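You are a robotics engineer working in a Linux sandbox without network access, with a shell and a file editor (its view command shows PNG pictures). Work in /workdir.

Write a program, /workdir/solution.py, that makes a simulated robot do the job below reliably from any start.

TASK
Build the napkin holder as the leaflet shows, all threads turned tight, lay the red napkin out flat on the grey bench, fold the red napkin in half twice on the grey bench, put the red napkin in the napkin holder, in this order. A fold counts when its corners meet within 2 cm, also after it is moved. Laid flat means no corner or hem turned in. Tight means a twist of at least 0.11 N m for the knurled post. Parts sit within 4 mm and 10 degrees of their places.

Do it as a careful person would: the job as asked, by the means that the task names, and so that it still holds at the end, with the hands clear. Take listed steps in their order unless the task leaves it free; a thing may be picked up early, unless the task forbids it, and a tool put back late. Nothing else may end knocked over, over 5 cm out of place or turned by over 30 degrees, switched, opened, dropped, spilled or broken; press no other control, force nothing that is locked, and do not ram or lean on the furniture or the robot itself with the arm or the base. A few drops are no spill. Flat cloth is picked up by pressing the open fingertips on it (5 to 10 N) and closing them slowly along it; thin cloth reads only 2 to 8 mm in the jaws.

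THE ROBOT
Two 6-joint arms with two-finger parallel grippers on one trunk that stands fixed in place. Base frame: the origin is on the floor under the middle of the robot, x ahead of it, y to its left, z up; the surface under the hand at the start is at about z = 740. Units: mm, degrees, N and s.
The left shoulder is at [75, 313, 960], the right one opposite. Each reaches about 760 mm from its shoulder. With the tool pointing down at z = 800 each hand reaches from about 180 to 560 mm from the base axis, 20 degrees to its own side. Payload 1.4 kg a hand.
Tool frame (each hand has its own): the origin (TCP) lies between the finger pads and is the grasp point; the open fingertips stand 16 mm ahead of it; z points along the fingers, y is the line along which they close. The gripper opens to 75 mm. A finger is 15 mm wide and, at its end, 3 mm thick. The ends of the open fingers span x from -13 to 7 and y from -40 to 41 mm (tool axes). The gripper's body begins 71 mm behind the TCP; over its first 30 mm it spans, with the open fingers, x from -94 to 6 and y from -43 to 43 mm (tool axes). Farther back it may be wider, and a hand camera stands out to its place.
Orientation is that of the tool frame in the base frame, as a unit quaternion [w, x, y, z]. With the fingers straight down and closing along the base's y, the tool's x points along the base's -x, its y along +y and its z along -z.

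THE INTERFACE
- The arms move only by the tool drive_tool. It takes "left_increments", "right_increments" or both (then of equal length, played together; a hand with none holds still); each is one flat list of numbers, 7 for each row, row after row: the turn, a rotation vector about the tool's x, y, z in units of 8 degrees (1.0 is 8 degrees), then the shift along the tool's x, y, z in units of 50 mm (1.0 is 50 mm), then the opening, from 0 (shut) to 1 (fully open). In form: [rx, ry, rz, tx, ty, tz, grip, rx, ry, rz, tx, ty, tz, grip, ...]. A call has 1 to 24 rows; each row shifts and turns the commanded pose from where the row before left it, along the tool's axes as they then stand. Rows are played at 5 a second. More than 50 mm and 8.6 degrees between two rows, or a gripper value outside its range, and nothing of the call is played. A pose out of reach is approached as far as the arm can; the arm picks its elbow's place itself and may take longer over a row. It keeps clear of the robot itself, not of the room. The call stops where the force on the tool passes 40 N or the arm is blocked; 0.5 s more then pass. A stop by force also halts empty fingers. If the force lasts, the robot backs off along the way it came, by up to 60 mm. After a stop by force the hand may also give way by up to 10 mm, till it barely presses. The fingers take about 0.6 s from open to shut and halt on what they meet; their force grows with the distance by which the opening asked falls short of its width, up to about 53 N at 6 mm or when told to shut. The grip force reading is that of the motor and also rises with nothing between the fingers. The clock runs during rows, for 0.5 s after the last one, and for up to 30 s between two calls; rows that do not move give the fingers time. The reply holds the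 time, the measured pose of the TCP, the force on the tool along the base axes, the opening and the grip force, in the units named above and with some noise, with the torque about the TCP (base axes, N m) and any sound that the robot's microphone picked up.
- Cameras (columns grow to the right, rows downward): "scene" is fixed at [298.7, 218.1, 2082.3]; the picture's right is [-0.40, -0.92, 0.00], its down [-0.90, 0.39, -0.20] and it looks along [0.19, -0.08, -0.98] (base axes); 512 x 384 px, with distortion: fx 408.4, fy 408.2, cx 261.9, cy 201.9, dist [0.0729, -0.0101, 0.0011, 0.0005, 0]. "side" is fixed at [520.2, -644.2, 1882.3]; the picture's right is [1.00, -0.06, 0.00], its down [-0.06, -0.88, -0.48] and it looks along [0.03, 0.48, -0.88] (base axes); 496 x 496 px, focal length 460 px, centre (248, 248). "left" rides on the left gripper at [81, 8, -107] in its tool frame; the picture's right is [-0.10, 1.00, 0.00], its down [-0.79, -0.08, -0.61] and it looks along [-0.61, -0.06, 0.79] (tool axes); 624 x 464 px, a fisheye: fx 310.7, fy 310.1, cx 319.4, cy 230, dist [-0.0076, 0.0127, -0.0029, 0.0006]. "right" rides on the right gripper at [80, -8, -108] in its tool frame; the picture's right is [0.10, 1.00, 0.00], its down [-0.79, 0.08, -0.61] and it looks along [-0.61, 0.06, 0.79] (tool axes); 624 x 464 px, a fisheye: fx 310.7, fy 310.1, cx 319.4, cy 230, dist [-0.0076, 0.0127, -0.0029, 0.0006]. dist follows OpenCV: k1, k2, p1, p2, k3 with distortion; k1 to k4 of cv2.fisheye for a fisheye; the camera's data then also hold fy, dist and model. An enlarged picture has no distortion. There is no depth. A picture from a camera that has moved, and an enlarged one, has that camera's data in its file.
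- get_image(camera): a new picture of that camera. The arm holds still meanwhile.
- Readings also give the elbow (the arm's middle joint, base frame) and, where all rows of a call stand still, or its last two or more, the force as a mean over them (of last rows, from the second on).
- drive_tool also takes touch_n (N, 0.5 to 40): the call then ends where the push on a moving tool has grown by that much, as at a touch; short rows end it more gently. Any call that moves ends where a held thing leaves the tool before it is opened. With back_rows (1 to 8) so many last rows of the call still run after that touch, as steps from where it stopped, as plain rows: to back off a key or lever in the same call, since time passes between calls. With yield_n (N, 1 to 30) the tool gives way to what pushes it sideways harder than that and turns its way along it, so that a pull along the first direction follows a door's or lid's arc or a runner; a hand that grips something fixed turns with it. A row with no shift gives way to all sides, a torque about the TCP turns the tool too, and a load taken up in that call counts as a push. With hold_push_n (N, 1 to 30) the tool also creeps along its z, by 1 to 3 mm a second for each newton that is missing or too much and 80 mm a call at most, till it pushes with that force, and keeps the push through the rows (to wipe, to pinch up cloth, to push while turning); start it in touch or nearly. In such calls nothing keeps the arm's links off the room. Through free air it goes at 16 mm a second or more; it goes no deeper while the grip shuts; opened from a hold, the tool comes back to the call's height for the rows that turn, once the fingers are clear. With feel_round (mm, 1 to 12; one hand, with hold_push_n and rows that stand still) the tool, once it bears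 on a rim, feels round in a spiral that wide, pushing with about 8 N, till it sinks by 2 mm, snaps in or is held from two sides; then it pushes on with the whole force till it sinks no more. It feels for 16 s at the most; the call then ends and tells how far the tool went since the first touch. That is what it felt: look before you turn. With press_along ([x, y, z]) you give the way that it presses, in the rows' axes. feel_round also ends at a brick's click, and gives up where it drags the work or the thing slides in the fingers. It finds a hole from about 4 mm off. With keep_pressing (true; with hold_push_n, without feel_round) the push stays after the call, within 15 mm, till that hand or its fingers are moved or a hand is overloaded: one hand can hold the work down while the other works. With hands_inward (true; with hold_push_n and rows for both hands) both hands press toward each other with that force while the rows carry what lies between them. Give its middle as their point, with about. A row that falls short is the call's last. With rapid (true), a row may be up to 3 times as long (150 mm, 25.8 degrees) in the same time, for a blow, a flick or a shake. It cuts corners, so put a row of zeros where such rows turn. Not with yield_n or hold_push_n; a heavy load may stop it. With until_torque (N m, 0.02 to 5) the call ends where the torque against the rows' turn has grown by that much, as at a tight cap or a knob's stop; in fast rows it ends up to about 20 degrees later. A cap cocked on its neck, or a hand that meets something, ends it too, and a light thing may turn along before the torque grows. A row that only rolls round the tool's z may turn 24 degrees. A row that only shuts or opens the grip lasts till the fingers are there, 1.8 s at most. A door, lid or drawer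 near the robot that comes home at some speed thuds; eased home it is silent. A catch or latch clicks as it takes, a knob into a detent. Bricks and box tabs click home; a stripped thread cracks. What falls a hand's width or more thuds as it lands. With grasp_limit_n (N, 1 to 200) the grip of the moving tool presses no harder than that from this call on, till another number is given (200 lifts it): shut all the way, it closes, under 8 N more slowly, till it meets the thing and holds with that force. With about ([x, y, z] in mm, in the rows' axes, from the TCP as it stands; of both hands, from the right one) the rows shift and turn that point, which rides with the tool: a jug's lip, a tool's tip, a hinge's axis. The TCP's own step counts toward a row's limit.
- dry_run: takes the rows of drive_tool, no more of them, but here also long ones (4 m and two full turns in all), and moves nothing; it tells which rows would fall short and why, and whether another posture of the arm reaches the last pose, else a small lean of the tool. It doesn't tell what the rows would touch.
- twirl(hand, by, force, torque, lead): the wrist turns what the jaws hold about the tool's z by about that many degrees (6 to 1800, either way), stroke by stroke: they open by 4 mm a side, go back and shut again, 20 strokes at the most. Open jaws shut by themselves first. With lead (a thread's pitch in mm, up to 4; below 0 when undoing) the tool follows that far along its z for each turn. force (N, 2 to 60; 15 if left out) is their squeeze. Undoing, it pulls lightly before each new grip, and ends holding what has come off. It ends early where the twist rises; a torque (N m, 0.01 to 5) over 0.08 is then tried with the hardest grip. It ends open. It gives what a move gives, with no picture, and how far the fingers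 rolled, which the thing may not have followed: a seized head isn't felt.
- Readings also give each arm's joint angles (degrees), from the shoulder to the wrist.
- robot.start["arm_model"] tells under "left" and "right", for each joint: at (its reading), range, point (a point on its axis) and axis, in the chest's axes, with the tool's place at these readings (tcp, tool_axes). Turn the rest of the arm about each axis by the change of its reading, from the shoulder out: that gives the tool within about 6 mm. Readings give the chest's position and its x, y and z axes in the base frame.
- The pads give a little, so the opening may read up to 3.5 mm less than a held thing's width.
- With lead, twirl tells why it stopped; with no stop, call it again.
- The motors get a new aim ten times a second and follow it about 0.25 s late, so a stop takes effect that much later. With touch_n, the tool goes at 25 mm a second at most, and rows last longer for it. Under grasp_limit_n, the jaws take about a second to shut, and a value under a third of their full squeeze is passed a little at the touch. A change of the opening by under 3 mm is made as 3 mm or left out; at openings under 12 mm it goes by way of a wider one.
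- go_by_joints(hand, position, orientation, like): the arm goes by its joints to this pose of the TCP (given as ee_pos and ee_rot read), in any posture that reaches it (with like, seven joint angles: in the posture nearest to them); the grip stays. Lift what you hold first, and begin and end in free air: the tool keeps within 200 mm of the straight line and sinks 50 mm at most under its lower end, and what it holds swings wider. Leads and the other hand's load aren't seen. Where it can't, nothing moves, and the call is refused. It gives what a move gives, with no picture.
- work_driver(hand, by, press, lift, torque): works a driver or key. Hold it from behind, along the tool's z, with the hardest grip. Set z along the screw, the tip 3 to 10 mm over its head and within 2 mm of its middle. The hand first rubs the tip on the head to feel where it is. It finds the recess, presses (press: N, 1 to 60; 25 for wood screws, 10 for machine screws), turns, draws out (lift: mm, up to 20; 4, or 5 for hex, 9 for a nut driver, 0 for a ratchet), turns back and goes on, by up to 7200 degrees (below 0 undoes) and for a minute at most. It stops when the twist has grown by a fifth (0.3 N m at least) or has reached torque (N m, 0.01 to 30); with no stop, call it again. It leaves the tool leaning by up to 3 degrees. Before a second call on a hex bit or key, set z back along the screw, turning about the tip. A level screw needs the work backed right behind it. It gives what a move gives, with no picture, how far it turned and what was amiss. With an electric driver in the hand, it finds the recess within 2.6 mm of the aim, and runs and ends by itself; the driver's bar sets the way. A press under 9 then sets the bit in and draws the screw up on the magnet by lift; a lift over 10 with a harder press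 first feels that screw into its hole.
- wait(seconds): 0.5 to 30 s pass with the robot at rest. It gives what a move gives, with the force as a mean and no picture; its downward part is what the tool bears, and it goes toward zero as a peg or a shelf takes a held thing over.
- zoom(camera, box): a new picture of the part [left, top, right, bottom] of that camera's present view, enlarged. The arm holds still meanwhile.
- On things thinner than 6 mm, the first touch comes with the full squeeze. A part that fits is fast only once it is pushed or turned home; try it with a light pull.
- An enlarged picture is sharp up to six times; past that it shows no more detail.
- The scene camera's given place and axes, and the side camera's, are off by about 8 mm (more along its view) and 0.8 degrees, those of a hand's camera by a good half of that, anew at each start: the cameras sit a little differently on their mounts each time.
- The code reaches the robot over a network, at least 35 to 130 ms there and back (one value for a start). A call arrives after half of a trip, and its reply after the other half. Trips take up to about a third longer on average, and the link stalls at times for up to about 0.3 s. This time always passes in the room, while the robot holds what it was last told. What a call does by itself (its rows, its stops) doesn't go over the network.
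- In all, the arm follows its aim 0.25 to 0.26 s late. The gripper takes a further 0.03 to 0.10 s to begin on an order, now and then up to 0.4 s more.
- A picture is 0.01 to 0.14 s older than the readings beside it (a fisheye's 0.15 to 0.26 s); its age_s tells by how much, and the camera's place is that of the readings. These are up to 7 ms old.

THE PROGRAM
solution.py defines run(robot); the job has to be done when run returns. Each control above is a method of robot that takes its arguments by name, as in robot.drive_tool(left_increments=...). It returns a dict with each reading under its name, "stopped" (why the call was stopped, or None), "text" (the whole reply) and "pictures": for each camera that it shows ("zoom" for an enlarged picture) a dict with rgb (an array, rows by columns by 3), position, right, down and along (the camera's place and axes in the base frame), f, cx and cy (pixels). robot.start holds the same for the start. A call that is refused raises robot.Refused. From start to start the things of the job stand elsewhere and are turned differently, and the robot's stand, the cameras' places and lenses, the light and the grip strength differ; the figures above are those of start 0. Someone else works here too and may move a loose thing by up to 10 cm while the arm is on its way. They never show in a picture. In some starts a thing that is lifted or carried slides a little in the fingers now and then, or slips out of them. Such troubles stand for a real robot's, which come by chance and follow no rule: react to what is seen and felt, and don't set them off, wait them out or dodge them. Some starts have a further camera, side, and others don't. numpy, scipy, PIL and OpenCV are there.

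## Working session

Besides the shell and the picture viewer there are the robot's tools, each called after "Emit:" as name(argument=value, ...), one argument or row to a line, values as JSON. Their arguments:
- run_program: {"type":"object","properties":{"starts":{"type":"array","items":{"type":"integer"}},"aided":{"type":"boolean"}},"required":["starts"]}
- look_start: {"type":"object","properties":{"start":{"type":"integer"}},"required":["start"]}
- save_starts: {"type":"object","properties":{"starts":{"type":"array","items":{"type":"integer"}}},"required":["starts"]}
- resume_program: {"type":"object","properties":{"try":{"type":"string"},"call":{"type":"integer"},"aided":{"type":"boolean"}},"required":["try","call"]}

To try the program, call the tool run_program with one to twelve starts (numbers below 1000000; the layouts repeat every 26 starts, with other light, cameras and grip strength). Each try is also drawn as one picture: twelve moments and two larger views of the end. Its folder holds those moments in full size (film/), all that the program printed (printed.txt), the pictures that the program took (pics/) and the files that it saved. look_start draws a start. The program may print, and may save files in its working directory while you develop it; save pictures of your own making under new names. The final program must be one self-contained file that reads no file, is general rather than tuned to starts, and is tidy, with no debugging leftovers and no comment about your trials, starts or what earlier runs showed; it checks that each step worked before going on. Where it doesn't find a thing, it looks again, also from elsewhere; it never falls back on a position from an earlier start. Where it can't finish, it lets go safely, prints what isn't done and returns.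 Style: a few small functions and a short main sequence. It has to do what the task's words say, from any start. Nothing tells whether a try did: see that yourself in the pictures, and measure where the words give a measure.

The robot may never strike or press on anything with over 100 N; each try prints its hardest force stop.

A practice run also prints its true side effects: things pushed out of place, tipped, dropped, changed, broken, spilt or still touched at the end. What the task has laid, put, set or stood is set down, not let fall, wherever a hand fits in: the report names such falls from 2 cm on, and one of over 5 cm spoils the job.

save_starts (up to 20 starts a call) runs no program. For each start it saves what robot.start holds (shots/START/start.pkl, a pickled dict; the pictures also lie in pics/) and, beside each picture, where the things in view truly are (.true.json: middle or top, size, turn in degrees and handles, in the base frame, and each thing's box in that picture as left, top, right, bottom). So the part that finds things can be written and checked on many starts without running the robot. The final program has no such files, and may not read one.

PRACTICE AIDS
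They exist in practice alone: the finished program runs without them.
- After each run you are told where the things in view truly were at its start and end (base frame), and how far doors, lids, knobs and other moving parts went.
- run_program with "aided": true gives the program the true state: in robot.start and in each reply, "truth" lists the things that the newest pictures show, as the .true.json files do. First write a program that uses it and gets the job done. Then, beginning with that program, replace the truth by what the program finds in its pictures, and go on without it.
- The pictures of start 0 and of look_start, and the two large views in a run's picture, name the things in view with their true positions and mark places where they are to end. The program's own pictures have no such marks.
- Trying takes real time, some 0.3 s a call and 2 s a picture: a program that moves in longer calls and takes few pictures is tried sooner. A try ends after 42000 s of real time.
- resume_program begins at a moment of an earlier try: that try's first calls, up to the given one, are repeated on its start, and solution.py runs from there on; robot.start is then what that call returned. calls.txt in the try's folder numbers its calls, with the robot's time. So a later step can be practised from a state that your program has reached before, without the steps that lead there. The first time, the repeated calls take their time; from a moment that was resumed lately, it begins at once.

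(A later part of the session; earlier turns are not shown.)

```bash
cd /workdir; for s in 67 73 74 75 210 211; do echo == $s; grep -A14 -m1 "^STORY STOW" runs/168_start$s/log.txt | grep -E "^ST |scooped|down" | cut -c1-200; done; ls runs/168_start73 | grep -E "n1[2-4]"
```

```text
== 67
ST from   8  17 x 190  179  188  195 y  86   81   83   86 z -1  -1   6   0 27 [340.  12. 742.] [ 344. -257.  828.]
   scooped stopped in row 6 (right hand): the force on the tool passed  [2.4, 2.4] [(array([ 4.2, -1. ,  1.2]), array([-0.,  0.,  7.])), (array([ 2.2, -3. ,  0.8]), array([-1., -1.,  4.]))]
ST hang  14  42 x   6   -2   39   32 y  68   59   63   69 z-195 -191 -183 -193 stretch 0.0
   down [2.4, 2.4]
ST laid  11  75 x 189  184  119  115 y  77   73   87   84 z  4  -1   3  13
== 73
ST from   5  12 x 192  186  186  190 y  90   80   81   83 z  1   2  -1   0 26 [305.  -8. 742.] [ 311. -257.  828.]
   scooped stopped in row 4 (right hand): the force on the tool passed  [2.2, 2.2] [(array([10.9, -9.6,  2.8]), array([-1., -1.,  5.])), (array([6.2, 1.7, 1.4]), array([-1., -1.,  5.]))]
ST hang  18  50 x  31   38   -9    4 y  93   86   83   89 z-174 -159 -177 -174 stretch 0.0
   down [2.2, 2.2]
ST laid   4 113 x 181  100  180  181 y  91   13   87   88 z  3   1  -1   0
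== 74
ST from   5  12 x 177  186  187  182 y  80   85   85   84 z -1  -1   0   2 18 [319. 141. 742.] [ 345. -141.  828.]
   scooped stopped in row 4 (left hand): the force on the tool passed i [2.0, 2.4] [(array([13.8,  0.7,  1.9]), array([-0., -1.,  5.])), (array([ 7.8, -1. ,  1. ]), array([-1.,  0.,  4.]))]
ST hang  16  35 x   2    6   24   32 y  78   88   84   87 z-180 -178 -176 -163 stretch 0.0
   down [2.0, 2.4]
ST laid   4 114 x 187  189  190   79 y  73   77   74   50 z -1   0   0  10
== 75
ST from   8  10 x 190  191  186  181 y  87   87   79   84 z -1   0   3  -1 20 [326.  93. 742.] [ 331. -205.  828.]
   scooped stopped in row 2 (left hand): the force on the tool passed i [1.8, 2.1] [(array([4. , 1.5, 5.7]), array([0., 1., 4.])), (array([-4.3, -1.8,  3.9]), array([-0., -1.,  2.]))]
ST hang  13  25 x  34   45   42   20 y  87   85   82   82 z-176 -169 -164 -171 stretch 0.0
   down [1.8, 2.1]
ST laid   6   9 x 198  199  194  192 y  70   68   64   71 z -1   2   4  -1
== 210
ST from   4  14 x 187  188  186  174 y  88   85   82   84 z  0   1   2  -1 22 [324. 141. 742.] [ 324. -167.  828.]
   scooped stopped in row 5 (left hand): the force on the tool passed i [14.2, 2.5] [(array([-3.7,  0.8,  6. ]), array([-0., -0.,  1.])), (array([-2.4,  4. ,  7.7]), array([-0.,  1.,  1.]))]
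ST hang   9  50 x  -3   38   38  -11 y  78   81   80   75 z-188 -180 -176 -184 stretch 0.0
   down [2.0, 2.5]
ST laid   3   7 x 186  187  186  184 y  78   75   73   71 z  0   1   3  -1
== 211
ST from  11  16 x 193  194  185  185 y -81  -82  -74  -81 z  0  -1  -1  12 26 [324.   9. 742.] [ 361. -259.  828.]
   scooped None [1.9, 4.9] [(array([-0.4,  3.2,  0.5]), array([-2.,  0.,  4.])), (array([5. , 2.4, 2. ]), array([-1.,  0.,  4.]))]
ST hang  19  40 x  25   -5   -9   30 y -80  -84  -66  -72 z-176 -181 -178 -169 stretch 0.0
   down [1.9, 2.7]
ST laid   2  13 x 194  195  187  193 y -68  -70  -73  -69 z  8   9  -1   9
n12.pk
n12.png
n12_before_left.jpg
n12_hang_left.jpg
n12_shut_left.jpg
n12_shut_right.jpg
n13.pk
n13.png
n13_before_left.jpg
n13_hang_left.jpg
n13_shut_left.jpg
n13_shut_right.jpg
n14.pk
n14.png
n14_before_left.jpg
n14_hang_left.jpg
n14_shut_left.jpg
n14_shut_right.jpg
```

```bash
cd /workdir/dev; cat > chain.py <<'EOF'
# my own 2-D model of the 4-layer strip being laid over a rail
import mujoco, numpy as np, sys
N,L=10,0.0184
def model(c,mu,mur,rng,curl,rail=0.194,top=0.057,visc=1.0):
    m=0.002; k=m/L*9.81*c**3/L
    s=''
    half=rng.normal(0,curl,(2,N))+np.array([[-1],[1]])*curl*0.4*rng.random()
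    for j in range(4):
        rest=half[j//2]+rng.normal(0,curl*0.7,N)
        b=''
        for i in reversed(range(N)):
            b=f'<body pos="{L if i else 0} 0 {0 if i else (j-1.5)*0.0017}"><joint axis="0 -1 0" stiffness="{k}" springref="{rest[i]}" damping="{k*0.02}" armature="1e-8"/><geom type="capsule" fromto="0 0 0 {L} 0 0" size="0.0008" mass="{m}" friction="{mu}"/><site pos="{L} 0 0"/>{b}</body>'
        s+=b
    return mujoco.MjModel.from_xml_string(f'''<mujoco><option timestep="0.001" integrator="implicitfast" cone="elliptic" viscosity="{0.03*visc}"/><default><geom solref="0.003 1" condim="3"/></default><worldbody>
<geom type="plane" size="1 1 1" pos="0 0 -0.002" friction="0.5" priority="1"/><geom type="sphere" size="0.003" pos="{rail} 0 {top-0.003}" friction="{mur}" priority="1"/><geom type="sphere" size="0.003" pos="{rail-0.262} 0 0.054" friction="{mur}" priority="1"/>
<body gravcomp="1"><inertial pos="0 0 0" mass="1" diaginertia="0.01 0.01 0.01"/><joint name="x" type="slide" axis="1 0 0"/><joint name="z" type="slide" axis="0 0 1"/><joint name="a" axis="0 -1 0"/>{s}</body></worldbody>
<actuator><position joint="x" kp="2500" kv="200"/><position joint="z" kp="2500" kv="200"/><position joint="a" kp="25" kv="2"/></actuator></mujoco>''')
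def sim(M,path,step=14,film=None):
    d=mujoco.MjData(M); q=lambda p: np.array([p[0]/1e3,p[1]/1e3,np.radians(p[2]-90)])
    d.qpos[:3]=d.ctrl[:]=q(path[0]); mujoco.mj_step(M,d,400)
    for a,b in zip(path,path[1:]):
        rows=1 if len(b)>3 and b[3]==0 else max(1,int(np.ceil(np.hypot(a[0]-b[0],a[1]-b[1])/(b[3] if len(b)>3 else step)))); n=rows*20
        for i in range(n):
            d.ctrl[:]=q(a)+(q(b)-q(a))*(i+1)/n; mujoco.mj_step(M,d,10)
            if film is not None and i%10==9: film.append((d.qpos[:2]*1e3,d.site_xpos[:,::2].reshape(4,N,2)*1e3))
    mujoco.mj_step(M,d,500)
    P=d.site_xpos[:,::2].reshape(4,N,2)*1e3
    if film is not None: film.append((d.qpos[:2]*1e3,P))
    return P[:,-1]
H=[(234,240,18),(234,186,18)]
NOW=H+[(207,173,20),(163,168,22),(129,150,24),(103,122,26),(88,88,28),(82,55,28),(72,30,26),(50,16,22),(20,11,17),(0,8,14)]
def draw(films,name='/workdir/a.png',every=2,last=12):
    import cv2
    rows=[]
    for film in films:
        ims=[]
        for h,P in film[::-1][::every][:last][::-1]:
            im=np.full((150,150,3),255,np.uint8); T=lambda p:np.int32((np.asarray(p)*[.5,-.5]+[25,140])*16)
            cv2.line(im,(0,141),(150,141),(0,0,0)); cv2.circle(im,tuple(T((194,54))),30,(0,0,0),-1,cv2.LINE_AA,4)
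            for p,col in zip(P,((255,0,0),(255,160,0),(0,160,0),(0,0,255))): cv2.polylines(im,[T(np.r_[[h],p])],False,col,1,cv2.LINE_AA,4)
            ims.append(im)
        rows.append(np.hstack(ims+[ims[-1]]*(last-len(ims))))
    cv2.imwrite(name,np.vstack(rows))
if __name__=='__main__':
    import time; F=[]
    for c,mu,mur in ((0.015,0.5,0.5),(0.02,0.5,0.5),(0.025,0.5,0.5),(0.03,0.5,0.5),(0.015,1,1),(0.02,1,1),(0.025,1,1),(0.03,1,1)):
        t=time.time(); f=[]; e=sim(model(c,mu,mur,np.random.default_rng(1),8),NOW,film=f); F.append(f); print(c,mu,e.round().T,'%.1fs'%(time.time()-t))
    draw(F,every=3)
EOF
../py chain.py
```

```text
0.015 0.5 [[179. 182. 112.  76.]
 [ -1.   0.   9.   5.]] 2.9s
0.02 0.5 [[179. 182. 184. 186.]
 [ -1.   0.   2.   4.]] 3.0s
0.025 0.5 [[179. 182. 184. 186.]
 [ -1.   0.  -0.   2.]] 2.9s
0.03 0.5 [[179. 181. 184. 186.]
 [ -1.  -1.   0.   2.]] 2.7s
0.015 1 [[179. 182. 184.  88.]
 [ -1.   0.   2.   5.]] 2.5s
0.02 1 [[179. 182. 184. 186.]
 [ -1.   0.   2.   4.]] 2.6s
0.025 1 [[179. 182. 184. 186.]
 [ -1.   0.  -0.   2.]] 2.5s
0.03 1 [[179. 182. 184. 186.]
 [ -1.   0.   2.   4.]] 2.3s
```

View /workdir/a.png

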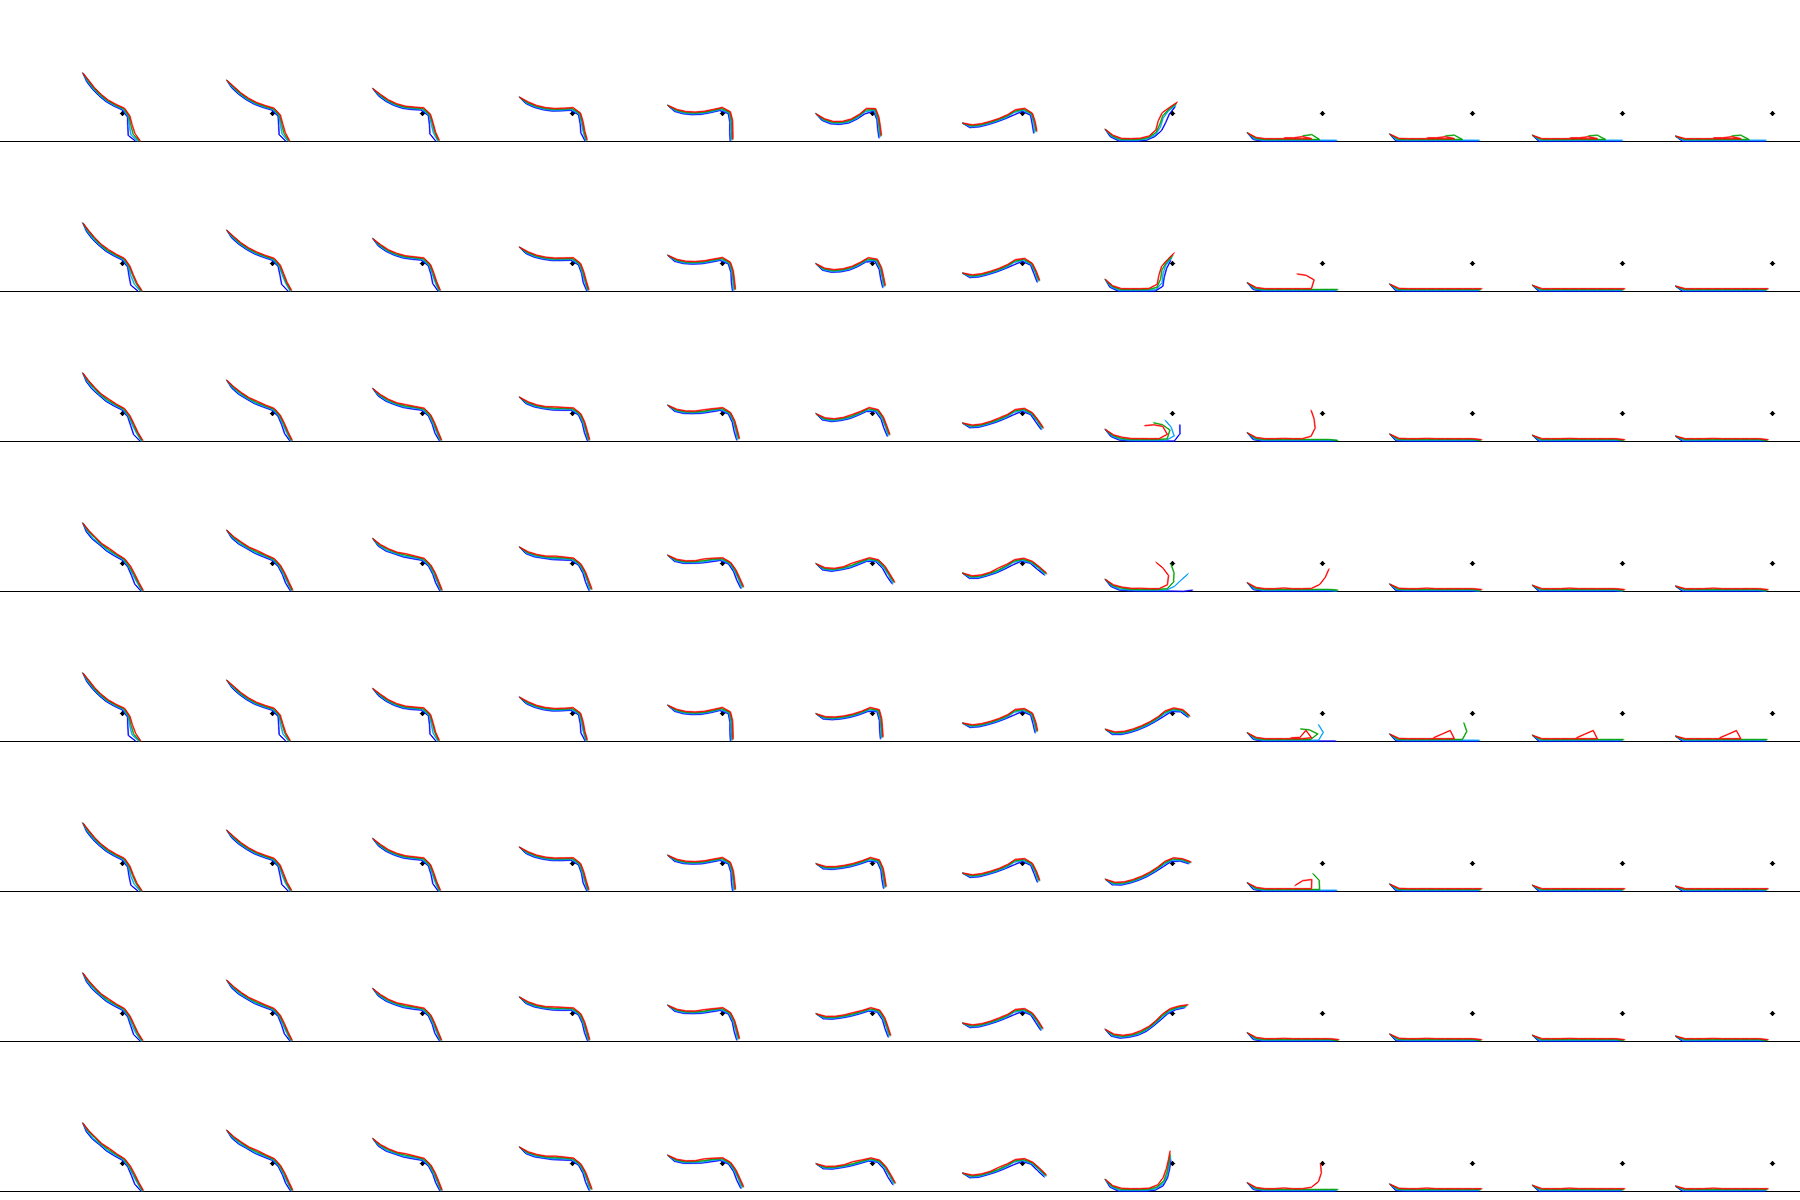

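```bash
cd /workdir/dev; cat > chain2.py <<'EOF'
from chain import *
from multiprocessing import Pool
H=[(234,186,18)]
P=dict(
 now=H+NOW[2:],
 z60=H+[(163,168,22),(110,122,26),(70,65,28),(30,55,26),(10,30,20),(0,8,14)],
 z90=H+[(163,168,22),(110,130,26),(55,95,28),(35,70,26),(15,30,20),(0,8,14)],
 z120=H+[(163,170,22),(110,150,26),(55,125,28),(40,80,26),(15,30,20),(0,8,14)],
 z120b=H+[(163,170,22),(110,150,26),(45,120,28),(60,80,26),(45,45,24),(20,18,20),(0,8,14)],
 z150b=H+[(163,175,22),(110,165,26),(60,150,28),(85,110,26),(70,70,26),(45,40,24),(20,18,20),(0,8,14)],
 line=H+[(163,168,22),(110,122,26),(0,8,14)],
 fast=H+[(163,168,22),(129,140,24),(70,75,24,0),(20,25,20,0),(0,8,14)],
 fastlow=H+[(163,168,22),(129,150,24),(103,122,26),(95,80,28),(20,30,20,0),(0,8,14)],
)
if len(sys.argv)>1: exec(open(sys.argv[1]).read())
PAR=[(c,mu,mur) for c in (0.012,0.0145,0.017) for mu,mur in ((0.4,0.35),(0.6,0.7),(1,1))]
def job(a):
    name,i=a; e=sim(model(*PAR[i],np.random.default_rng(i),8),P[name]); return np.ptp(e[:,0]),e[:,0].max(),e[:,0].argmin()
with Pool(2) as pool:
    for name in P:
        r=pool.map(job,[(name,i) for i in range(len(PAR))]); print('%8s'%name,' '.join('%3.0f/%3.0f%s'%(g,m,'b  t'[k] if g>12 else ' ') for g,m,k in r),flush=True)
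EOF
time ../py chain2.py
```

```text
     now 141/179t 106/182t  82/182t 105/182t 106/182t  70/184t 106/184t 107/184t 103/184t
     z60  71/183t  71/183t  71/183t 105/181t  70/183t  70/183t   7/186    7/186    7/186 
     z90  65/163t  71/183t   7/186   66/165t   8/184    7/185   26/174    7/185    7/185 
    z120   6/116    6/116   14/153b   3/113   36/148   25/163b  23/134   36/148   12/148b
   z120b  15/125b  37/145b  36/143b  10/111   38/145b  32/138b  22/133    9/119    9/104 
   z150b  21/ 84   20/ 89b  18/113b  23/100b  30/100b  18/110b  23/103b  25/100b  16/101b
    line 106/182t  71/184t  71/184t 106/182t  70/184t  70/184t 106/184t   6/186   92/184t
    fast  92/179t 106/182t 106/182t 106/182t 106/182t  70/184t 107/184t 107/184t  99/184t
 fastlow 161/182t 176/179t 113/109t 141/179t 143/182t 114/117t 143/179t 141/182t 173/179t
real	1m32.083s
user	2m46.782s
sys	0m0.138s
```

```bash
cd /workdir/dev; sed -i 's/(0.012,0.0145,0.017)/(0.015,0.0175,0.021)/' chain2.py; cat > /tmp/p1.py <<'EOF'
H=[(225,186,18),(163,168,22,25)]
P=dict(
 now=H+NOW[4:],
 old=[(170,196,18),(194,190,18),(125,165,18,0),(67,100,17,0),(33,46,16,0),(33,46.1,16),(33,46,16),(12,17,15),(0,8,14)],
 z75=H+[(110,125,26),(65,82,28),(25,70,26),(10,35,20),(0,8,14)],
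 z90=H+[(110,130,26),(55,95,28),(35,70,26),(15,30,20),(0,8,14)],
 z90far=H+[(110,130,26),(60,95,28),(20,85,26),(5,40,20),(0,8,14)],
 z90slow=H+[(110,130,26),(75,100,28),(25,80,26,5),(5,40,20),(0,8,14)],
 z90quick=H+[(110,130,26),(85,105,28),(15,70,26,35),(5,40,20),(0,8,14)],
 z100=H+[(110,135,26),(60,108,28),(30,80,26),(10,35,20),(0,8,14)],
 z110quick=H+[(110,145,26),(85,130,28),(15,70,26,32),(5,40,20),(0,8,14)],
 z90lean=H+[(110,130,35),(55,92,45),(35,70,40),(15,30,25),(0,8,14)],
 z90flat=H+[(110,130,15),(55,98,12),(35,73,12),(15,30,14),(0,8,14)],
)
EOF
time ../py chain2.py /tmp/p1.py
```

```text
     now 141/179t 106/182t 102/182t 104/184t 106/184t  90/184t  97/184t 104/184t 103/184t
     old 107/184t   6/186   70/184t 104/184t   6/186    6/186   98/184t   6/186    7/186 
     z75  69/183t  70/183t   7/185    7/185    7/185    8/167    7/185    6/185    7/185 
     z90  64/163t  10/172    7/186   12/171b   9/182    7/185    7/185    7/185    7/185 
  z90far  69/184t  28/172b  34/175b  36/181   33/178   24/171b  21/183b   5/155   27/175b
 z90slow  69/183t   7/185    7/185    7/185    7/185    7/185    7/185    6/185    7/185 
z90quick  66/177t   5/155   29/176b  18/182b   5/155   28/177b   7/185    8/184   10/160 
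    z100  14/159   28/173   26/176b  35/180   33/179   17/169b  29/185b  34/180   14/167b
z110quick  66/175t  32/178   30/174b  35/180   33/178   32/174b  38/185   29/174   28/175b
 z90lean  69/183t   7/185    7/186    7/185    7/185    7/185    7/185    7/185    7/185 
 z90flat  67/180t   4/156    9/168   35/181    4/157    8/169   38/186    7/185    8/166 
real	1m50.472s
user	3m28.240s
sys	0m0.124s
```

```bash
cd /workdir/dev; cat > /tmp/p1.py <<'EOF'
H=[(225,186,18),(163,168,22,25)]
def mk(dz,lean,dx=0,v=7): return H+[(110+dx,130+dz,30),(80+dx,102+dz,lean),(40+dx,82+dz,lean,v),(15+dx,35,24),(0,8,14)]
P={f'{dz},{lean},{v}':mk(dz,lean,0,v) for dz,lean,v in ((-20,36,7),(-10,36,7),(0,36,7),(10,36,7),(-10,45,7),(10,45,7),(-10,28,7),(-10,36,4),(10,36,4))}
EOF
time ../py chain2.py /tmp/p1.py
```

```text
-20,36,7  69/184t  70/184t   7/186    6/186    7/186    7/186    7/186    6/186    6/186 
-10,36,7  69/183t  70/183t   7/186    7/185    7/186    7/186    7/186    6/185    6/185 
  0,36,7  69/183t   4/160    7/185    7/185   13/182b   8/184    7/185    7/185    7/185 
 10,36,7  13/158   27/172   29/174b  34/180   33/179   27/176b  38/186   29/174   24/176b
-10,45,7  69/184t  70/183t   7/186    6/186    7/186    7/186    7/186    6/185    6/185 
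 10,45,7  15/160   26/171   29/174b  36/182   33/178   20/170b   7/185   17/172b  23/175b
-10,28,7  69/183t  70/183t   7/186    7/185    7/185    7/186    7/186    6/185    7/186 
-10,36,4  69/184t   7/185    7/186    6/186    7/186    7/186    7/186    6/186    7/186 
 10,36,4  13/158    8/153   26/176b  36/182   32/177   24/176b  38/186   11/167   18/171b
real	1m47.933s
user	3m18.377s
sys	0m0.144s
```

```bash
cd /workdir; ./py - <<'EOF'
s = open('src/h_handling.py').read()
a, b = s.index('STOW_PULL = '), s.index('\n\ndef within_reach')
s = s[:a] + '''# Over the holder's far side. The cloth's end whips back if it slides off that while the hands are low, and lands slack if they are high.
STOW_PULL = Pull([(234, 240, 18), (234, 186, 18)], [], [(207, 175, 20), (163, 168, 22), (110, 122, 28), *np.linspace((82, 95, 32), (38, 73, 32), 11),
                                                        (15, 27, 22), (0, 8, 14)], 18, RELAY_PULL.rise)
''' + s[b:]
open('src/h_handling.py', 'w').write(s)
EOF
cat dev/gapchk.py dev/vc.py | cut -c1-260
```

```text
from sqv import *
import io,contextlib
S=sorted(pickle.load(open('/workdir/cache/sq.pk','rb')),key=lambda s:s[2])
S=[s for s in S if (s[0][:3],s[1]) not in [('123','a'),('124','a'),('125','a'),('153','f2'),('155','n31'),('155','n32')] and s[1][0]!='m']
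out=[]
for run,name,g in S:
    c,mid,u,w=oriented_cloth(run,name); T=(c.tc-mid)@np.c_[u,w]
    def edge(way,other,a): return (c.edge(mid+c.side(way)[2]*way+a*other,way)-mid)@way
    def marg(way,other,a): return c.margin(way,a*np.sign(square_to(way)@other))
    eu,ew,mu,mw=edge(u,w,62),edge(w,u,62),marg(u,w,62),marg(w,u,62)
    best=min((min(norm(T-(eu-mu+a,ew-mw+b))),a,b) for a in (33.8,41.2) for b in (33.8,41.2) if mu-a>-4 and mw-b>-4) if mu>30 and mw>30 else (9,33.8,33.8)
    f=object.__new__(Folds); f.inward,f.opened=u,w; f.brim=lambda c,way,aside=0: c.margin(way,aside)-1-(best[1] if way@u>0.7 else best[2])
    with contextlib.redirect_stdout(io.StringIO()): out.append(f'{g:.0f}:{f.gap(c):.0f}')
print(*out)
import os
from util import *
def cl(run,name):
    v=kept(run,name); low,high=v.on_level(box((0,v.size[0]-1),(0,v.size[1]-1),(0,))[:,:2],742).min(0)[:2],v.on_level(box((0,v.size[0]-1),(0,v.size[1]-1),(0,))[:,:2],742).max(0)[:2]
    c=Cloth(Plan(v,getattr(v,"level",742),np.maximum(low,(120,-800)),np.minimum(high,(900,600)),1.0),v.grey); c.tc=(np.array(v.truth[0]['own_corners'])+v.off)[:,:2] if v.truth else []; c.open=v.truth[0]['lies_open'] if v.truth else 0
    c.marks=getattr(v,'marks',[])
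    return c
def drawcloth(c,extra=(),scale=1.0,pad=40):
    im=c.plan.rgb.copy(); P=lambda p: tuple(int(round(v)) for v in c.plan.cells(p)[::-1])
    for p in c.outline[::3]: im[P(p)[::-1]]=(255,255,0)
    for t in c.tips:
        cv2.circle(im,P(t.place),2,(0,0,255),-1)
        if t.true>0.05: cv2.putText(im,'%d'%(t.true*100),P(t.place-14*unit(t.ways.sum(0))+[4,-10]),0,.5,(0,0,160),2)
    for i,p in enumerate(extra): cv2.circle(im,P(p),4,(0,255,0),1); cv2.putText(im,str(i),P(p),0,.5,(0,255,255),1)
    for a,b in getattr(c,'marks',[]): cv2.line(im,P(a),P(b),(255,255,255),2)
    u=c.plan.cells(c.outline); a=np.maximum(u.min(0)-pad,0).astype(int); b=(u.max(0)+pad).astype(int)
    return cv2.resize(im[a[0]:b[0],a[1]:b[1]],None,fx=scale,fy=scale,interpolation=cv2.INTER_CUBIC)
```

```bash
cd /workdir; python3 build.py tests/hooks.py tests/full0.py; cd dev; cat > sqdata.py <<'EOF'
from vc import *
import glob,io,contextlib
D=[]
for r in (156,159,167,168,*sys.argv[1:]):
    for d in sorted(glob.glob(f'/workdir/runs/{r}_start*')):
        run=d.split('/')[-1]
        for n in re.findall(r'(\d+):\S+ e\d+',open(d+'/story.txt').read()) if os.path.exists(d+'/story.txt') else []:
            name='n%02d'%int(n); v=kept(run,name); c=cl(run,name)
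            if not hasattr(v,'ways') or not v.truth: continue
            tc=np.array(v.truth[0]['own_corners'])
            D.append((run,name,max(norm(a-b) for a,b in itertools.combinations(tc,2)),v.ways,v.own))
pickle.dump(D,open('/workdir/cache/sq2.pk','wb')); print(len(D))
EOF
../py sqdata.py; cat > reg.py <<'EOF'
from vc import *
import io,contextlib
def order(cloth,sig=1.5,win=21,off=3):
    frame, size = cloth.rectangle()
    cells = np.dstack(np.mgrid[8 - size[0] / 2:size[0] / 2 - 8:2, 8 - size[1] / 2:size[1] / 2 - 8:2])
    red = cv2.GaussianBlur(cloth.read(cloth.red, cells @ frame[:2, :2].T + frame[:2, 3]), (0, 0), sig)
    out=[]
    for im in (red,red.T):
        pad=np.pad(im,off,mode='edge')
        out.append(min(cv2.matchTemplate(pad[i+25:i+25+win+2*off,j:j+win+2*off],np.ascontiguousarray(im[i:i+win,j:j+win]),cv2.TM_CCOEFF_NORMED).max() for i in np.linspace(0,len(im)-25-win,6).astype(int) for j in np.linspace(0,im.shape[1]-win,9).astype(int)))
    return min(out)
def square(cloth,r=25):
    frame,size=cloth.rectangle()
    return min(cloth.squareness(norm(cloth.plan.points[...,:2]-p[:2])<r,frame[:2,0]) for p in carry(frame,box(np.linspace(-65,65,7),np.linspace(-65,65,7),(0,))))
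def folds_of(ways,own):
    f=object.__new__(Folds); f.inward,f.opened=ways; ws=[f.opened,square_to(f.opened),-f.opened,-square_to(f.opened)]
    f.brim=lambda c,w,a=0.: c.margin(w,a)-own[np.argmax(np.array(ws)@w)]
    return f
if __name__=='__main__':
  for run,name,g,ways,own in sorted(pickle.load(open('/workdir/cache/sq2.pk','rb')),key=lambda d:d[2]):
    c=cl(run,name); f=folds_of(ways,own)
    with contextlib.redirect_stdout(io.StringIO()) as o: e=f.gap(c)
    if e<32: print(run[:3],run[9:],name,'true %3.0f e %2.0f'%(g,e),'ord %.2f %.2f sq %.2f'%(order(c),order(c,1.5,27),square(c)),re.sub(r'[.\n]| +(?= )','',o.getvalue()[9:]))
EOF
../py reg.py
```

```text
128
168 210 n11 true   7 e 10 ord 0.93 0.95 sq 0.69 [ 4 5 -14 6 5 10 7]
168 210 n12 true   7 e 11 ord 0.95 0.96 sq 0.68 [ 4 4 -12 5 4 9 11]
168 210 n13 true   7 e 11 ord 0.96 0.97 sq 0.68 [ 5 4 -11 6 5 10 11]
168 210 n10 true   7 e 10 ord 0.93 0.96 sq 0.70 [ 6 6 -15 5 5 10 9]
159 158 n26 true   8 e 12 ord 0.97 0.96 sq 0.66 [ 10 4 -10 4 11 5 12]
168 75 n23 true   9 e 13 ord 0.74 0.81 sq 0.64 [12 2 -6 8 7 13 9]
168 75 n25 true   9 e 14 ord 0.75 0.92 sq 0.68 [ 8 5 -13 5 5 14 9]
168 75 n24 true   9 e 15 ord 0.83 0.90 sq 0.67 [ 9 6 -15 11 7 15 8]
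159 158 n24 true   9 e 15 ord 0.96 0.95 sq 0.69 [ 15 4 -12 4 14 5 12]
168 75 n21 true  10 e 15 ord 0.83 0.90 sq 0.61 [ 14 5 -13 7 11 15 10]
168 75 n22 true  10 e 15 ord 0.83 0.90 sq 0.60 [ 14 5 -13 7 12 15 10]
167 57 n10 true  10 e 11 ord 0.87 0.96 sq 0.70 [ 6 9 -23 6 6 11 10]
168 75 n26 true  10 e 14 ord 0.85 0.96 sq 0.65 [10 3 -7 5 14 6 11]
167 58 n13 true  10 e 19 ord 0.90 0.92 sq 0.65 [18 2 -6 19 10 0 8]
168 211 n17 true  11 e 22 ord 0.84 0.84 sq 0.65 [15 3 -7 22 17 3 12]
168 73 n09 true  12 e 13 ord 0.95 0.95 sq 0.65 [ 13 9 -24 5 10 7 8]
168 73 n10 true  12 e 13 ord 0.95 0.95 sq 0.65 [ 13 9 -24 5 10 7 8]
168 73 n11 true  12 e 13 ord 0.95 0.95 sq 0.66 [ 13 9 -24 4 10 7 8]
168 73 n12 true  12 e 13 ord 0.95 0.95 sq 0.65 [ 13 9 -24 4 10 8 8]
168 74 n35 true  12 e 12 ord 0.93 0.95 sq 0.70 [ 10 4 -11 6 9 5 12]
168 74 n36 true  12 e 12 ord 0.93 0.95 sq 0.70 [ 10 4 -12 6 9 6 12]
168 74 n37 true  12 e 12 ord 0.93 0.95 sq 0.70 [ 10 4 -11 6 9 5 12]
159 159 n15 true  12 e 13 ord 0.87 0.86 sq 0.52 [ 8 7 -19 13 9 5 7]
159 132 n10 true  12 e 15 ord 0.69 0.89 sq 0.68 [ 13 4 -10 15 12 2 8]
167 58 n12 true  12 e 16 ord 0.98 0.97 sq 0.70 [16 1 -4 6 9 4 10]
167 53 n30 true  12 e 18 ord 0.62 0.76 sq 0.64 [ 11 18 -47 18 8 17 7]
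159 185 n14 true  13 e 19 ord 0.81 0.86 sq 0.61 [ 11 4 -10 3 5 19 8]
168 211 n15 true  13 e 15 ord 0.87 0.82 sq 0.65 [14 2 -4 15 12 7 14]
159 107 n12 true  13 e 14 ord 0.90 0.95 sq 0.65 [ 2 9 -25 13 2 14 11]
167 53 n29 true  13 e 19 ord 0.66 0.76 sq 0.63 [ 12 19 -50 17 7 19 8]
168 211 n16 true  13 e 19 ord 0.65 0.69 sq 0.63 [ 6 5 -15 19 0 9 7]
167 53 n31 true  13 e 18 ord 0.62 0.83 sq 0.65 [ 12 17 -46 16 8 18 9]
167 53 n32 true  13 e 19 ord 0.62 0.81 sq 0.65 [ 12 18 -48 16 9 19 8]
159 54 n12 true  13 e 12 ord 0.89 0.92 sq 0.54 [ 9 2 -6 9 8 8 12]
159 54 n26 true  13 e 12 ord 0.97 0.96 sq 0.64 [ 12 7 -18 3 6 8 12]
159 185 n16 true  14 e 17 ord 0.85 0.87 sq 0.64 [ 9 7 -18 5 2 17 9]
168 210 n08 true  14 e 11 ord 0.81 0.92 sq 0.67 [ 10 7 -18 9 8 10 11]
168 210 n09 true  14 e 11 ord 0.93 0.96 sq 0.67 [ 9 7 -19 9 8 11 11]
159 185 n12 true  14 e 23 ord 0.78 0.84 sq 0.50 [11 3 -7 5 3 23 8]
167 77 n18 true  14 e 17 ord 0.79 0.86 sq 0.58 [ 10 6 -15 9 4 17 8]
168 67 n08 true  14 e 23 ord 0.86 0.89 sq 0.60 [ 16 8 -21 12 10 23 8]
167 53 n28 true  15 e 25 ord 0.70 0.74 sq 0.65 [ 9 21 -56 19 6 25 10]
167 77 n19 true  15 e 11 ord 0.82 0.91 sq 0.67 [ 8 4 -10 7 -1 11 8]
159 107 n10 true  16 e 15 ord 0.89 0.93 sq 0.65 [ 4 8 -22 15 4 12 9]
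168 211 n11 true  16 e 20 ord 0.84 0.86 sq 0.62 [20 -1 4 6 20 4 11]
168 211 n12 true  16 e 20 ord 0.84 0.86 sq 0.63 [19 -1 2 6 20 4 11]
168 211 n13 true  16 e 20 ord 0.85 0.86 sq 0.63 [20 -1 3 6 19 4 11]
168 211 n14 true  16 e 20 ord 0.85 0.87 sq 0.62 [20 -1 3 6 20 4 11]
167 71 n34 true  16 e 11 ord 0.98 0.98 sq 0.68 [ 9 5 -13 4 5 6 11]
159 159 n17 true  16 e 10 ord 0.88 0.87 sq 0.39 [ 6 5 -13 10 9 2 7]
159 54 n10 true  16 e  9 ord 0.86 0.95 sq 0.70 [ 9 4 -12 1 9 7 8]
167 59 n12 true  16 e 12 ord 0.91 0.95 sq 0.68 [ 7 7 -18 7 5 11 12]
168 67 n20 true  17 e 12 ord 0.88 0.91 sq 0.67 [ 12 4 -12 8 9 5 10]
168 67 n21 true  17 e 12 ord 0.87 0.91 sq 0.67 [ 12 4 -12 8 9 3 9]
168 67 n22 true  17 e 14 ord 0.87 0.92 sq 0.67 [ 14 5 -12 10 10 4 8]
168 67 n23 true  17 e 12 ord 0.86 0.91 sq 0.67 [ 12 5 -14 8 9 3 9]
167 59 n13 true  17 e 13 ord 0.94 0.98 sq 0.67 [ 3 6 -16 9 3 10 13]
167 53 n51 true  17 e 15 ord 0.93 0.96 sq 0.63 [ 8 6 -16 7 1 12 15]
168 211 n18 true  17 e 26 ord 0.45 0.74 sq 0.62 [ 14 11 -30 26 10 21 11]
159 54 n24 true  17 e 16 ord 0.96 0.96 sq 0.68 [ 16 6 -15 4 14 4 10]
167 61 n12 true  18 e 12 ord 0.98 0.98 sq 0.66 [ 10 7 -20 4 4 12 12]
159 132 n12 true  18 e 22 ord 0.89 0.92 sq 0.60 [ 13 14 -37 20 11 22 10]
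159 132 n14 true  18 e 21 ord 0.59 0.61 sq 0.63 [ 16 12 -32 21 14 -5 16]
159 133 n14 true  18 e 25 ord 0.88 0.89 sq 0.59 [ 12 7 -19 15 20 25 6]
168 74 n39 true  19 e 12 ord 0.20 0.25 sq 0.56 [ 5 4 -10 2 10 5 12]
167 53 n50 true  19 e 20 ord 0.94 0.94 sq 0.60 [ 9 8 -21 12 0 15 20]
167 52 n24 true  20 e 20 ord 0.76 0.87 sq 0.59 [18 2 -4 10 20 4 7]
167 61 n34 true  21 e 17 ord 0.74 0.70 sq 0.50 [12 -5 13 14 14 17 8]
167 71 n35 true  22 e 19 ord 0.93 0.93 sq 0.54 [ 7 11 -31 7 7 15 19]
159 133 n32 true  23 e 14 ord 0.97 0.97 sq 0.63 [ 7 3 -8 0 6 3 14]
159 80 n12 true  23 e 32 ord 0.51 0.63 sq 0.49 [ 5 6 -16 29 11 32 7]
159 55 n11 true  23 e 21 ord 0.57 0.76 sq 0.61 [20 -1 2 10 21 17 7]
159 132 n16 true  24 e 31 ord 0.60 0.59 sq 0.61 [ 19 6 -15 31 4 4 15]
159 133 n34 true  26 e 12 ord 0.98 0.98 sq 0.62 [ 5 6 -15 1 4 9 12]
167 53 n52 true  27 e 27 ord 0.62 0.79 sq 0.47 [ 11 11 -30 20 -1 25 27]
167 53 n53 true  27 e 27 ord 0.61 0.79 sq 0.46 [ 11 11 -31 20 -0 24 27]
167 53 n54 true  27 e 28 ord 0.64 0.80 sq 0.47 [ 12 11 -30 21 0 25 28]
167 53 n55 true  27 e 27 ord 0.60 0.79 sq 0.46 [ 11 11 -31 20 -0 25 27]
167 53 n56 true  27 e 27 ord 0.61 0.79 sq 0.47 [ 11 11 -31 20 2 25 27]
167 53 n49 true  30 e 29 ord 0.87 0.89 sq 0.61 [ 9 20 -52 24 6 29 14]
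168 62 n16 true  36 e 32 ord -0.03 0.14 sq 0.38 [ 22 21 -55 32 14 27 12]
167 57 n11 true  41 e 16 ord 0.83 0.86 sq 0.65 [ 10 4 -11 16 9 6 16]
168 72 n14 true  47 e 16 ord 0.82 0.81 sq 0.54 [ 9 3 -7 6 7 16 14]
168 72 n15 true  47 e 16 ord 0.82 0.81 sq 0.54 [ 9 3 -7 5 6 16 14]
168 72 n16 true  47 e 16 ord 0.82 0.81 sq 0.54 [ 9 3 -7 6 6 16 14]
168 72 n17 true  47 e 16 ord 0.82 0.81 sq 0.54 [ 9 3 -7 6 6 16 14]
159 80 n14 true  59 e 31 ord 0.78 0.76 sq 0.65 [16 -6 17 31 19 0 19]
168 73 n17 true  71 e 17 ord 0.66 0.66 sq 0.33 [ 12 4 -10 4 10 17 10]
168 73 n16 true  74 e 18 ord 0.64 0.63 sq 0.34 [ 13 4 -10 6 9 18 11]
168 67 n24 true  75 e 18 ord -0.04 0.02 sq -0.05 [ 7 6 -17 12 1 18 18]
168 67 n25 true  83 e 18 ord 0.10 0.05 sq 0.49 [ 7 3 -8 9 13 18 15]
168 73 n15 true  85 e 11 ord 0.06 0.14 sq 0.57 [ 11 5 -13 5 9 11 11]
168 73 n14 true  86 e 12 ord -0.05 0.09 sq 0.58 [ 8 7 -18 4 9 12 10]
168 67 n26 true  88 e 26 ord 0.08 0.05 sq 0.54 [ 7 4 -10 7 26 17 12]
168 67 n27 true  88 e 24 ord 0.14 0.09 sq 0.57 [ 4 2 -6 4 24 18 11]
168 67 n28 true  88 e 25 ord 0.13 0.09 sq 0.57 [ 4 2 -4 5 25 19 12]
168 73 n13 true 113 e 20 ord 0.27 0.18 sq 0.10 [ 10 6 -16 2 4 20 9]
168 74 n38 true 114 e 12 ord -0.40 -0.18 sq -0.23 [ 9 3 -9 1 -12 -7 12]
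159 55 n13 true 152 e 31 ord 0.33 0.32 sq 0.51 [ 19 -11 30 30 -1 -13 31]
```

```bash
cd /workdir; ./py - <<'EOF'
from sub import sub
sub('g_cloth.py', '''    def margin(self, way, aside=0.0):''', '''    def order(self, patch=27, play=3):
        """Up to 1, how well the stripes repeat all over the top layer. They do not where a part of it has flipped over."""
        (frame, size), period = self.rectangle(), int(STRIPES / 2)
        points = np.dstack(np.meshgrid(*(np.arange(8 - half, half - 8, 2) for half in size / 2))) @ frame[:2, :2].T + frame[:2, 3]
        red = cv2.GaussianBlur(self.read(self.red, points), (0, 0), 1.5)
        return min((cv2.matchTemplate(np.pad(image, play, "edge")[i + period:, j:][:patch + 2 * play, :patch + 2 * play], image[i:, j:][:patch, :patch].copy(),
                                      cv2.TM_CCOEFF_NORMED).max()
                    for image in (red, red.T) for i in range(0, len(image) - period - patch, 3) for j in range(0, image.shape[1] - patch, 3)), default=0)

    def margin(self, way, aside=0.0):''')
sub('i_napkin.py', '''2 * norm(cloth.outline - middle - length * inward - width * opened).min()]''', '''2 * norm(cloth.outline - middle - length * inward - width * opened).min(), 60 * min(1, 1 - cloth.order())]''')
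EOF
python3 build.py tests/hooks.py tests/full0.py; cd dev; ../py reg.py | awk '{printf "%s:%s ", $5, $7}'; echo; grep -B1 -A3 "STORY b7,3,5" ../runs/168_start74/log.txt | cut -c1-200; grep -E "^   (drag|sighted)|^ST (from|laid)" ../runs/168_start72/log.txt | sed -n '1,200p' | grep -A12 "laid.* 47 " | head -24 | cut -c1-170; ../py pick.py 168 4 400 64/n12 64/n13 64/n25 64/n26 74/n23 74/n24 62/n13 62/n14 72/n13 72/n17 72/n19 72/n20
```

```text
7:10 7:11 7:11 7:10 8:12 9:13 9:14 9:15 9:15 10:15 10:15 10:11 10:14 10:19 11:22 12:13 12:13 12:13 12:13 12:12 12:12 12:12 12:13 12:15 12:16 12:18 13:19 13:15 13:14 13:19 13:19 13:18 13:19 13:12 13:12 14:17 14:11 14:11 14:23 14:17 14:23 15:25 15:11 16:15 16:20 16:20 16:20 16:20 16:11 16:10 16:9 16:12 17:12 17:12 17:14 17:12 17:13 17:15 17:26 17:16 18:12 18:22 18:26 18:25 19:20 20:20 21:17 22:19 23:14 23:32 23:21 24:31 26:12 27:27 27:27 27:28 27:27 27:27 30:29 41:16 47:16 47:16 47:16 47:16 59:31 71:21 74:23 
STORY 24:(7,9)
STORY b7,3,5
   strip [190.9 390. ] [6.6 2.6 4.8 1.4 3.5]
STORY [the corners of the first fol]
Beginning again with the napkin: the corners of the first fold do not meet.
ST laid   7  47 x 178  141  178  178 y -74  -51  -80  -79 z  6  -1   0   1
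   drag [-131.    76.9   31.5] [ 367.2 -404.3  740. ] -99.71684829864817 [ 417.3 -274.   740. ] -88.66494118078882
   dragged True [ 419.9 -270.2  740. ] -88.40820874040746
ST laid   7  47 x 178  141  178  178 y -74  -51  -80  -79 z  6  -1   0   1
   drag [131. -81.  32.] [ 454.5 -287.   740. ] -74.09512697017247 [ 398.5 -270.6  740. ] -91.60605754662505
   dragged True [ 397.1 -271.6  740. ] -91.57233199574289
   sighted [ 397.9 -272.7  740. ] -92.41454939857815
ST laid   7  47 x 178  141  178  178 y -74  -51  -80  -79 z  6  -1   0   1
ST laid   7  47 x 178  141  178  178 y -74  -51  -80  -79 z  6  -1   0   1
ST from   7  47 x 186  151  186  186 y -82  -57  -88  -87 z  6  -1   0   1 21 [324. -14. 742.] [ 309. -269.  828.]
ST laid  12  30 x 206  210  207  208 y -39  -59  -41  -39 z 25  13  37  23
ST from  12  30 x 175  176  175  177 y -47  -67  -49  -47 z 25  13  37  23 34 [ 362. -283.  754.] [ 309. -269.  828.]
ST laid  13  29 x 210  212  209  211 y -40  -60  -42  -40 z 21  11  34  20
ST from  13  29 x 172  174  170  173 y -36  -56  -38  -36 z 21  11  34  20 32 [ 373. -278.  754.] [ 309. -269.  828.]
ST laid  32  99 x 153  182  175  183 y -55  -77  -47   15 z 19  -1   6  35
ST laid  32  99 x 153  182  175  183 y -55  -77  -47   15 z 19  -1   6  35
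ST from  32  99 x   3  -25  -19  -30 y  -5   19  -12  -73 z 19  -1   6  35 28 [ 489. -336.  754.] [548.  50. 830.]
ST laid  34  86 x -32  -53  -53  -57 y -22   26   48  -36 z 18  19  15  -1
   drag [-131.   81.   32.] [ 397.9 -272.7  740. ] -92.41454939857815 [ 326.1 -386.5  740. ] -94.36806562512176
ST laid  34  86 x -32  -53  -53  -57 y -22   26   48  -36 z 18  19  15  -1
   drag [131. -81.  32.] [ 389.5 -243.   740. ] -91.68059233490024 [ 304.  -383.9  740. ] -90.35202998545974
```

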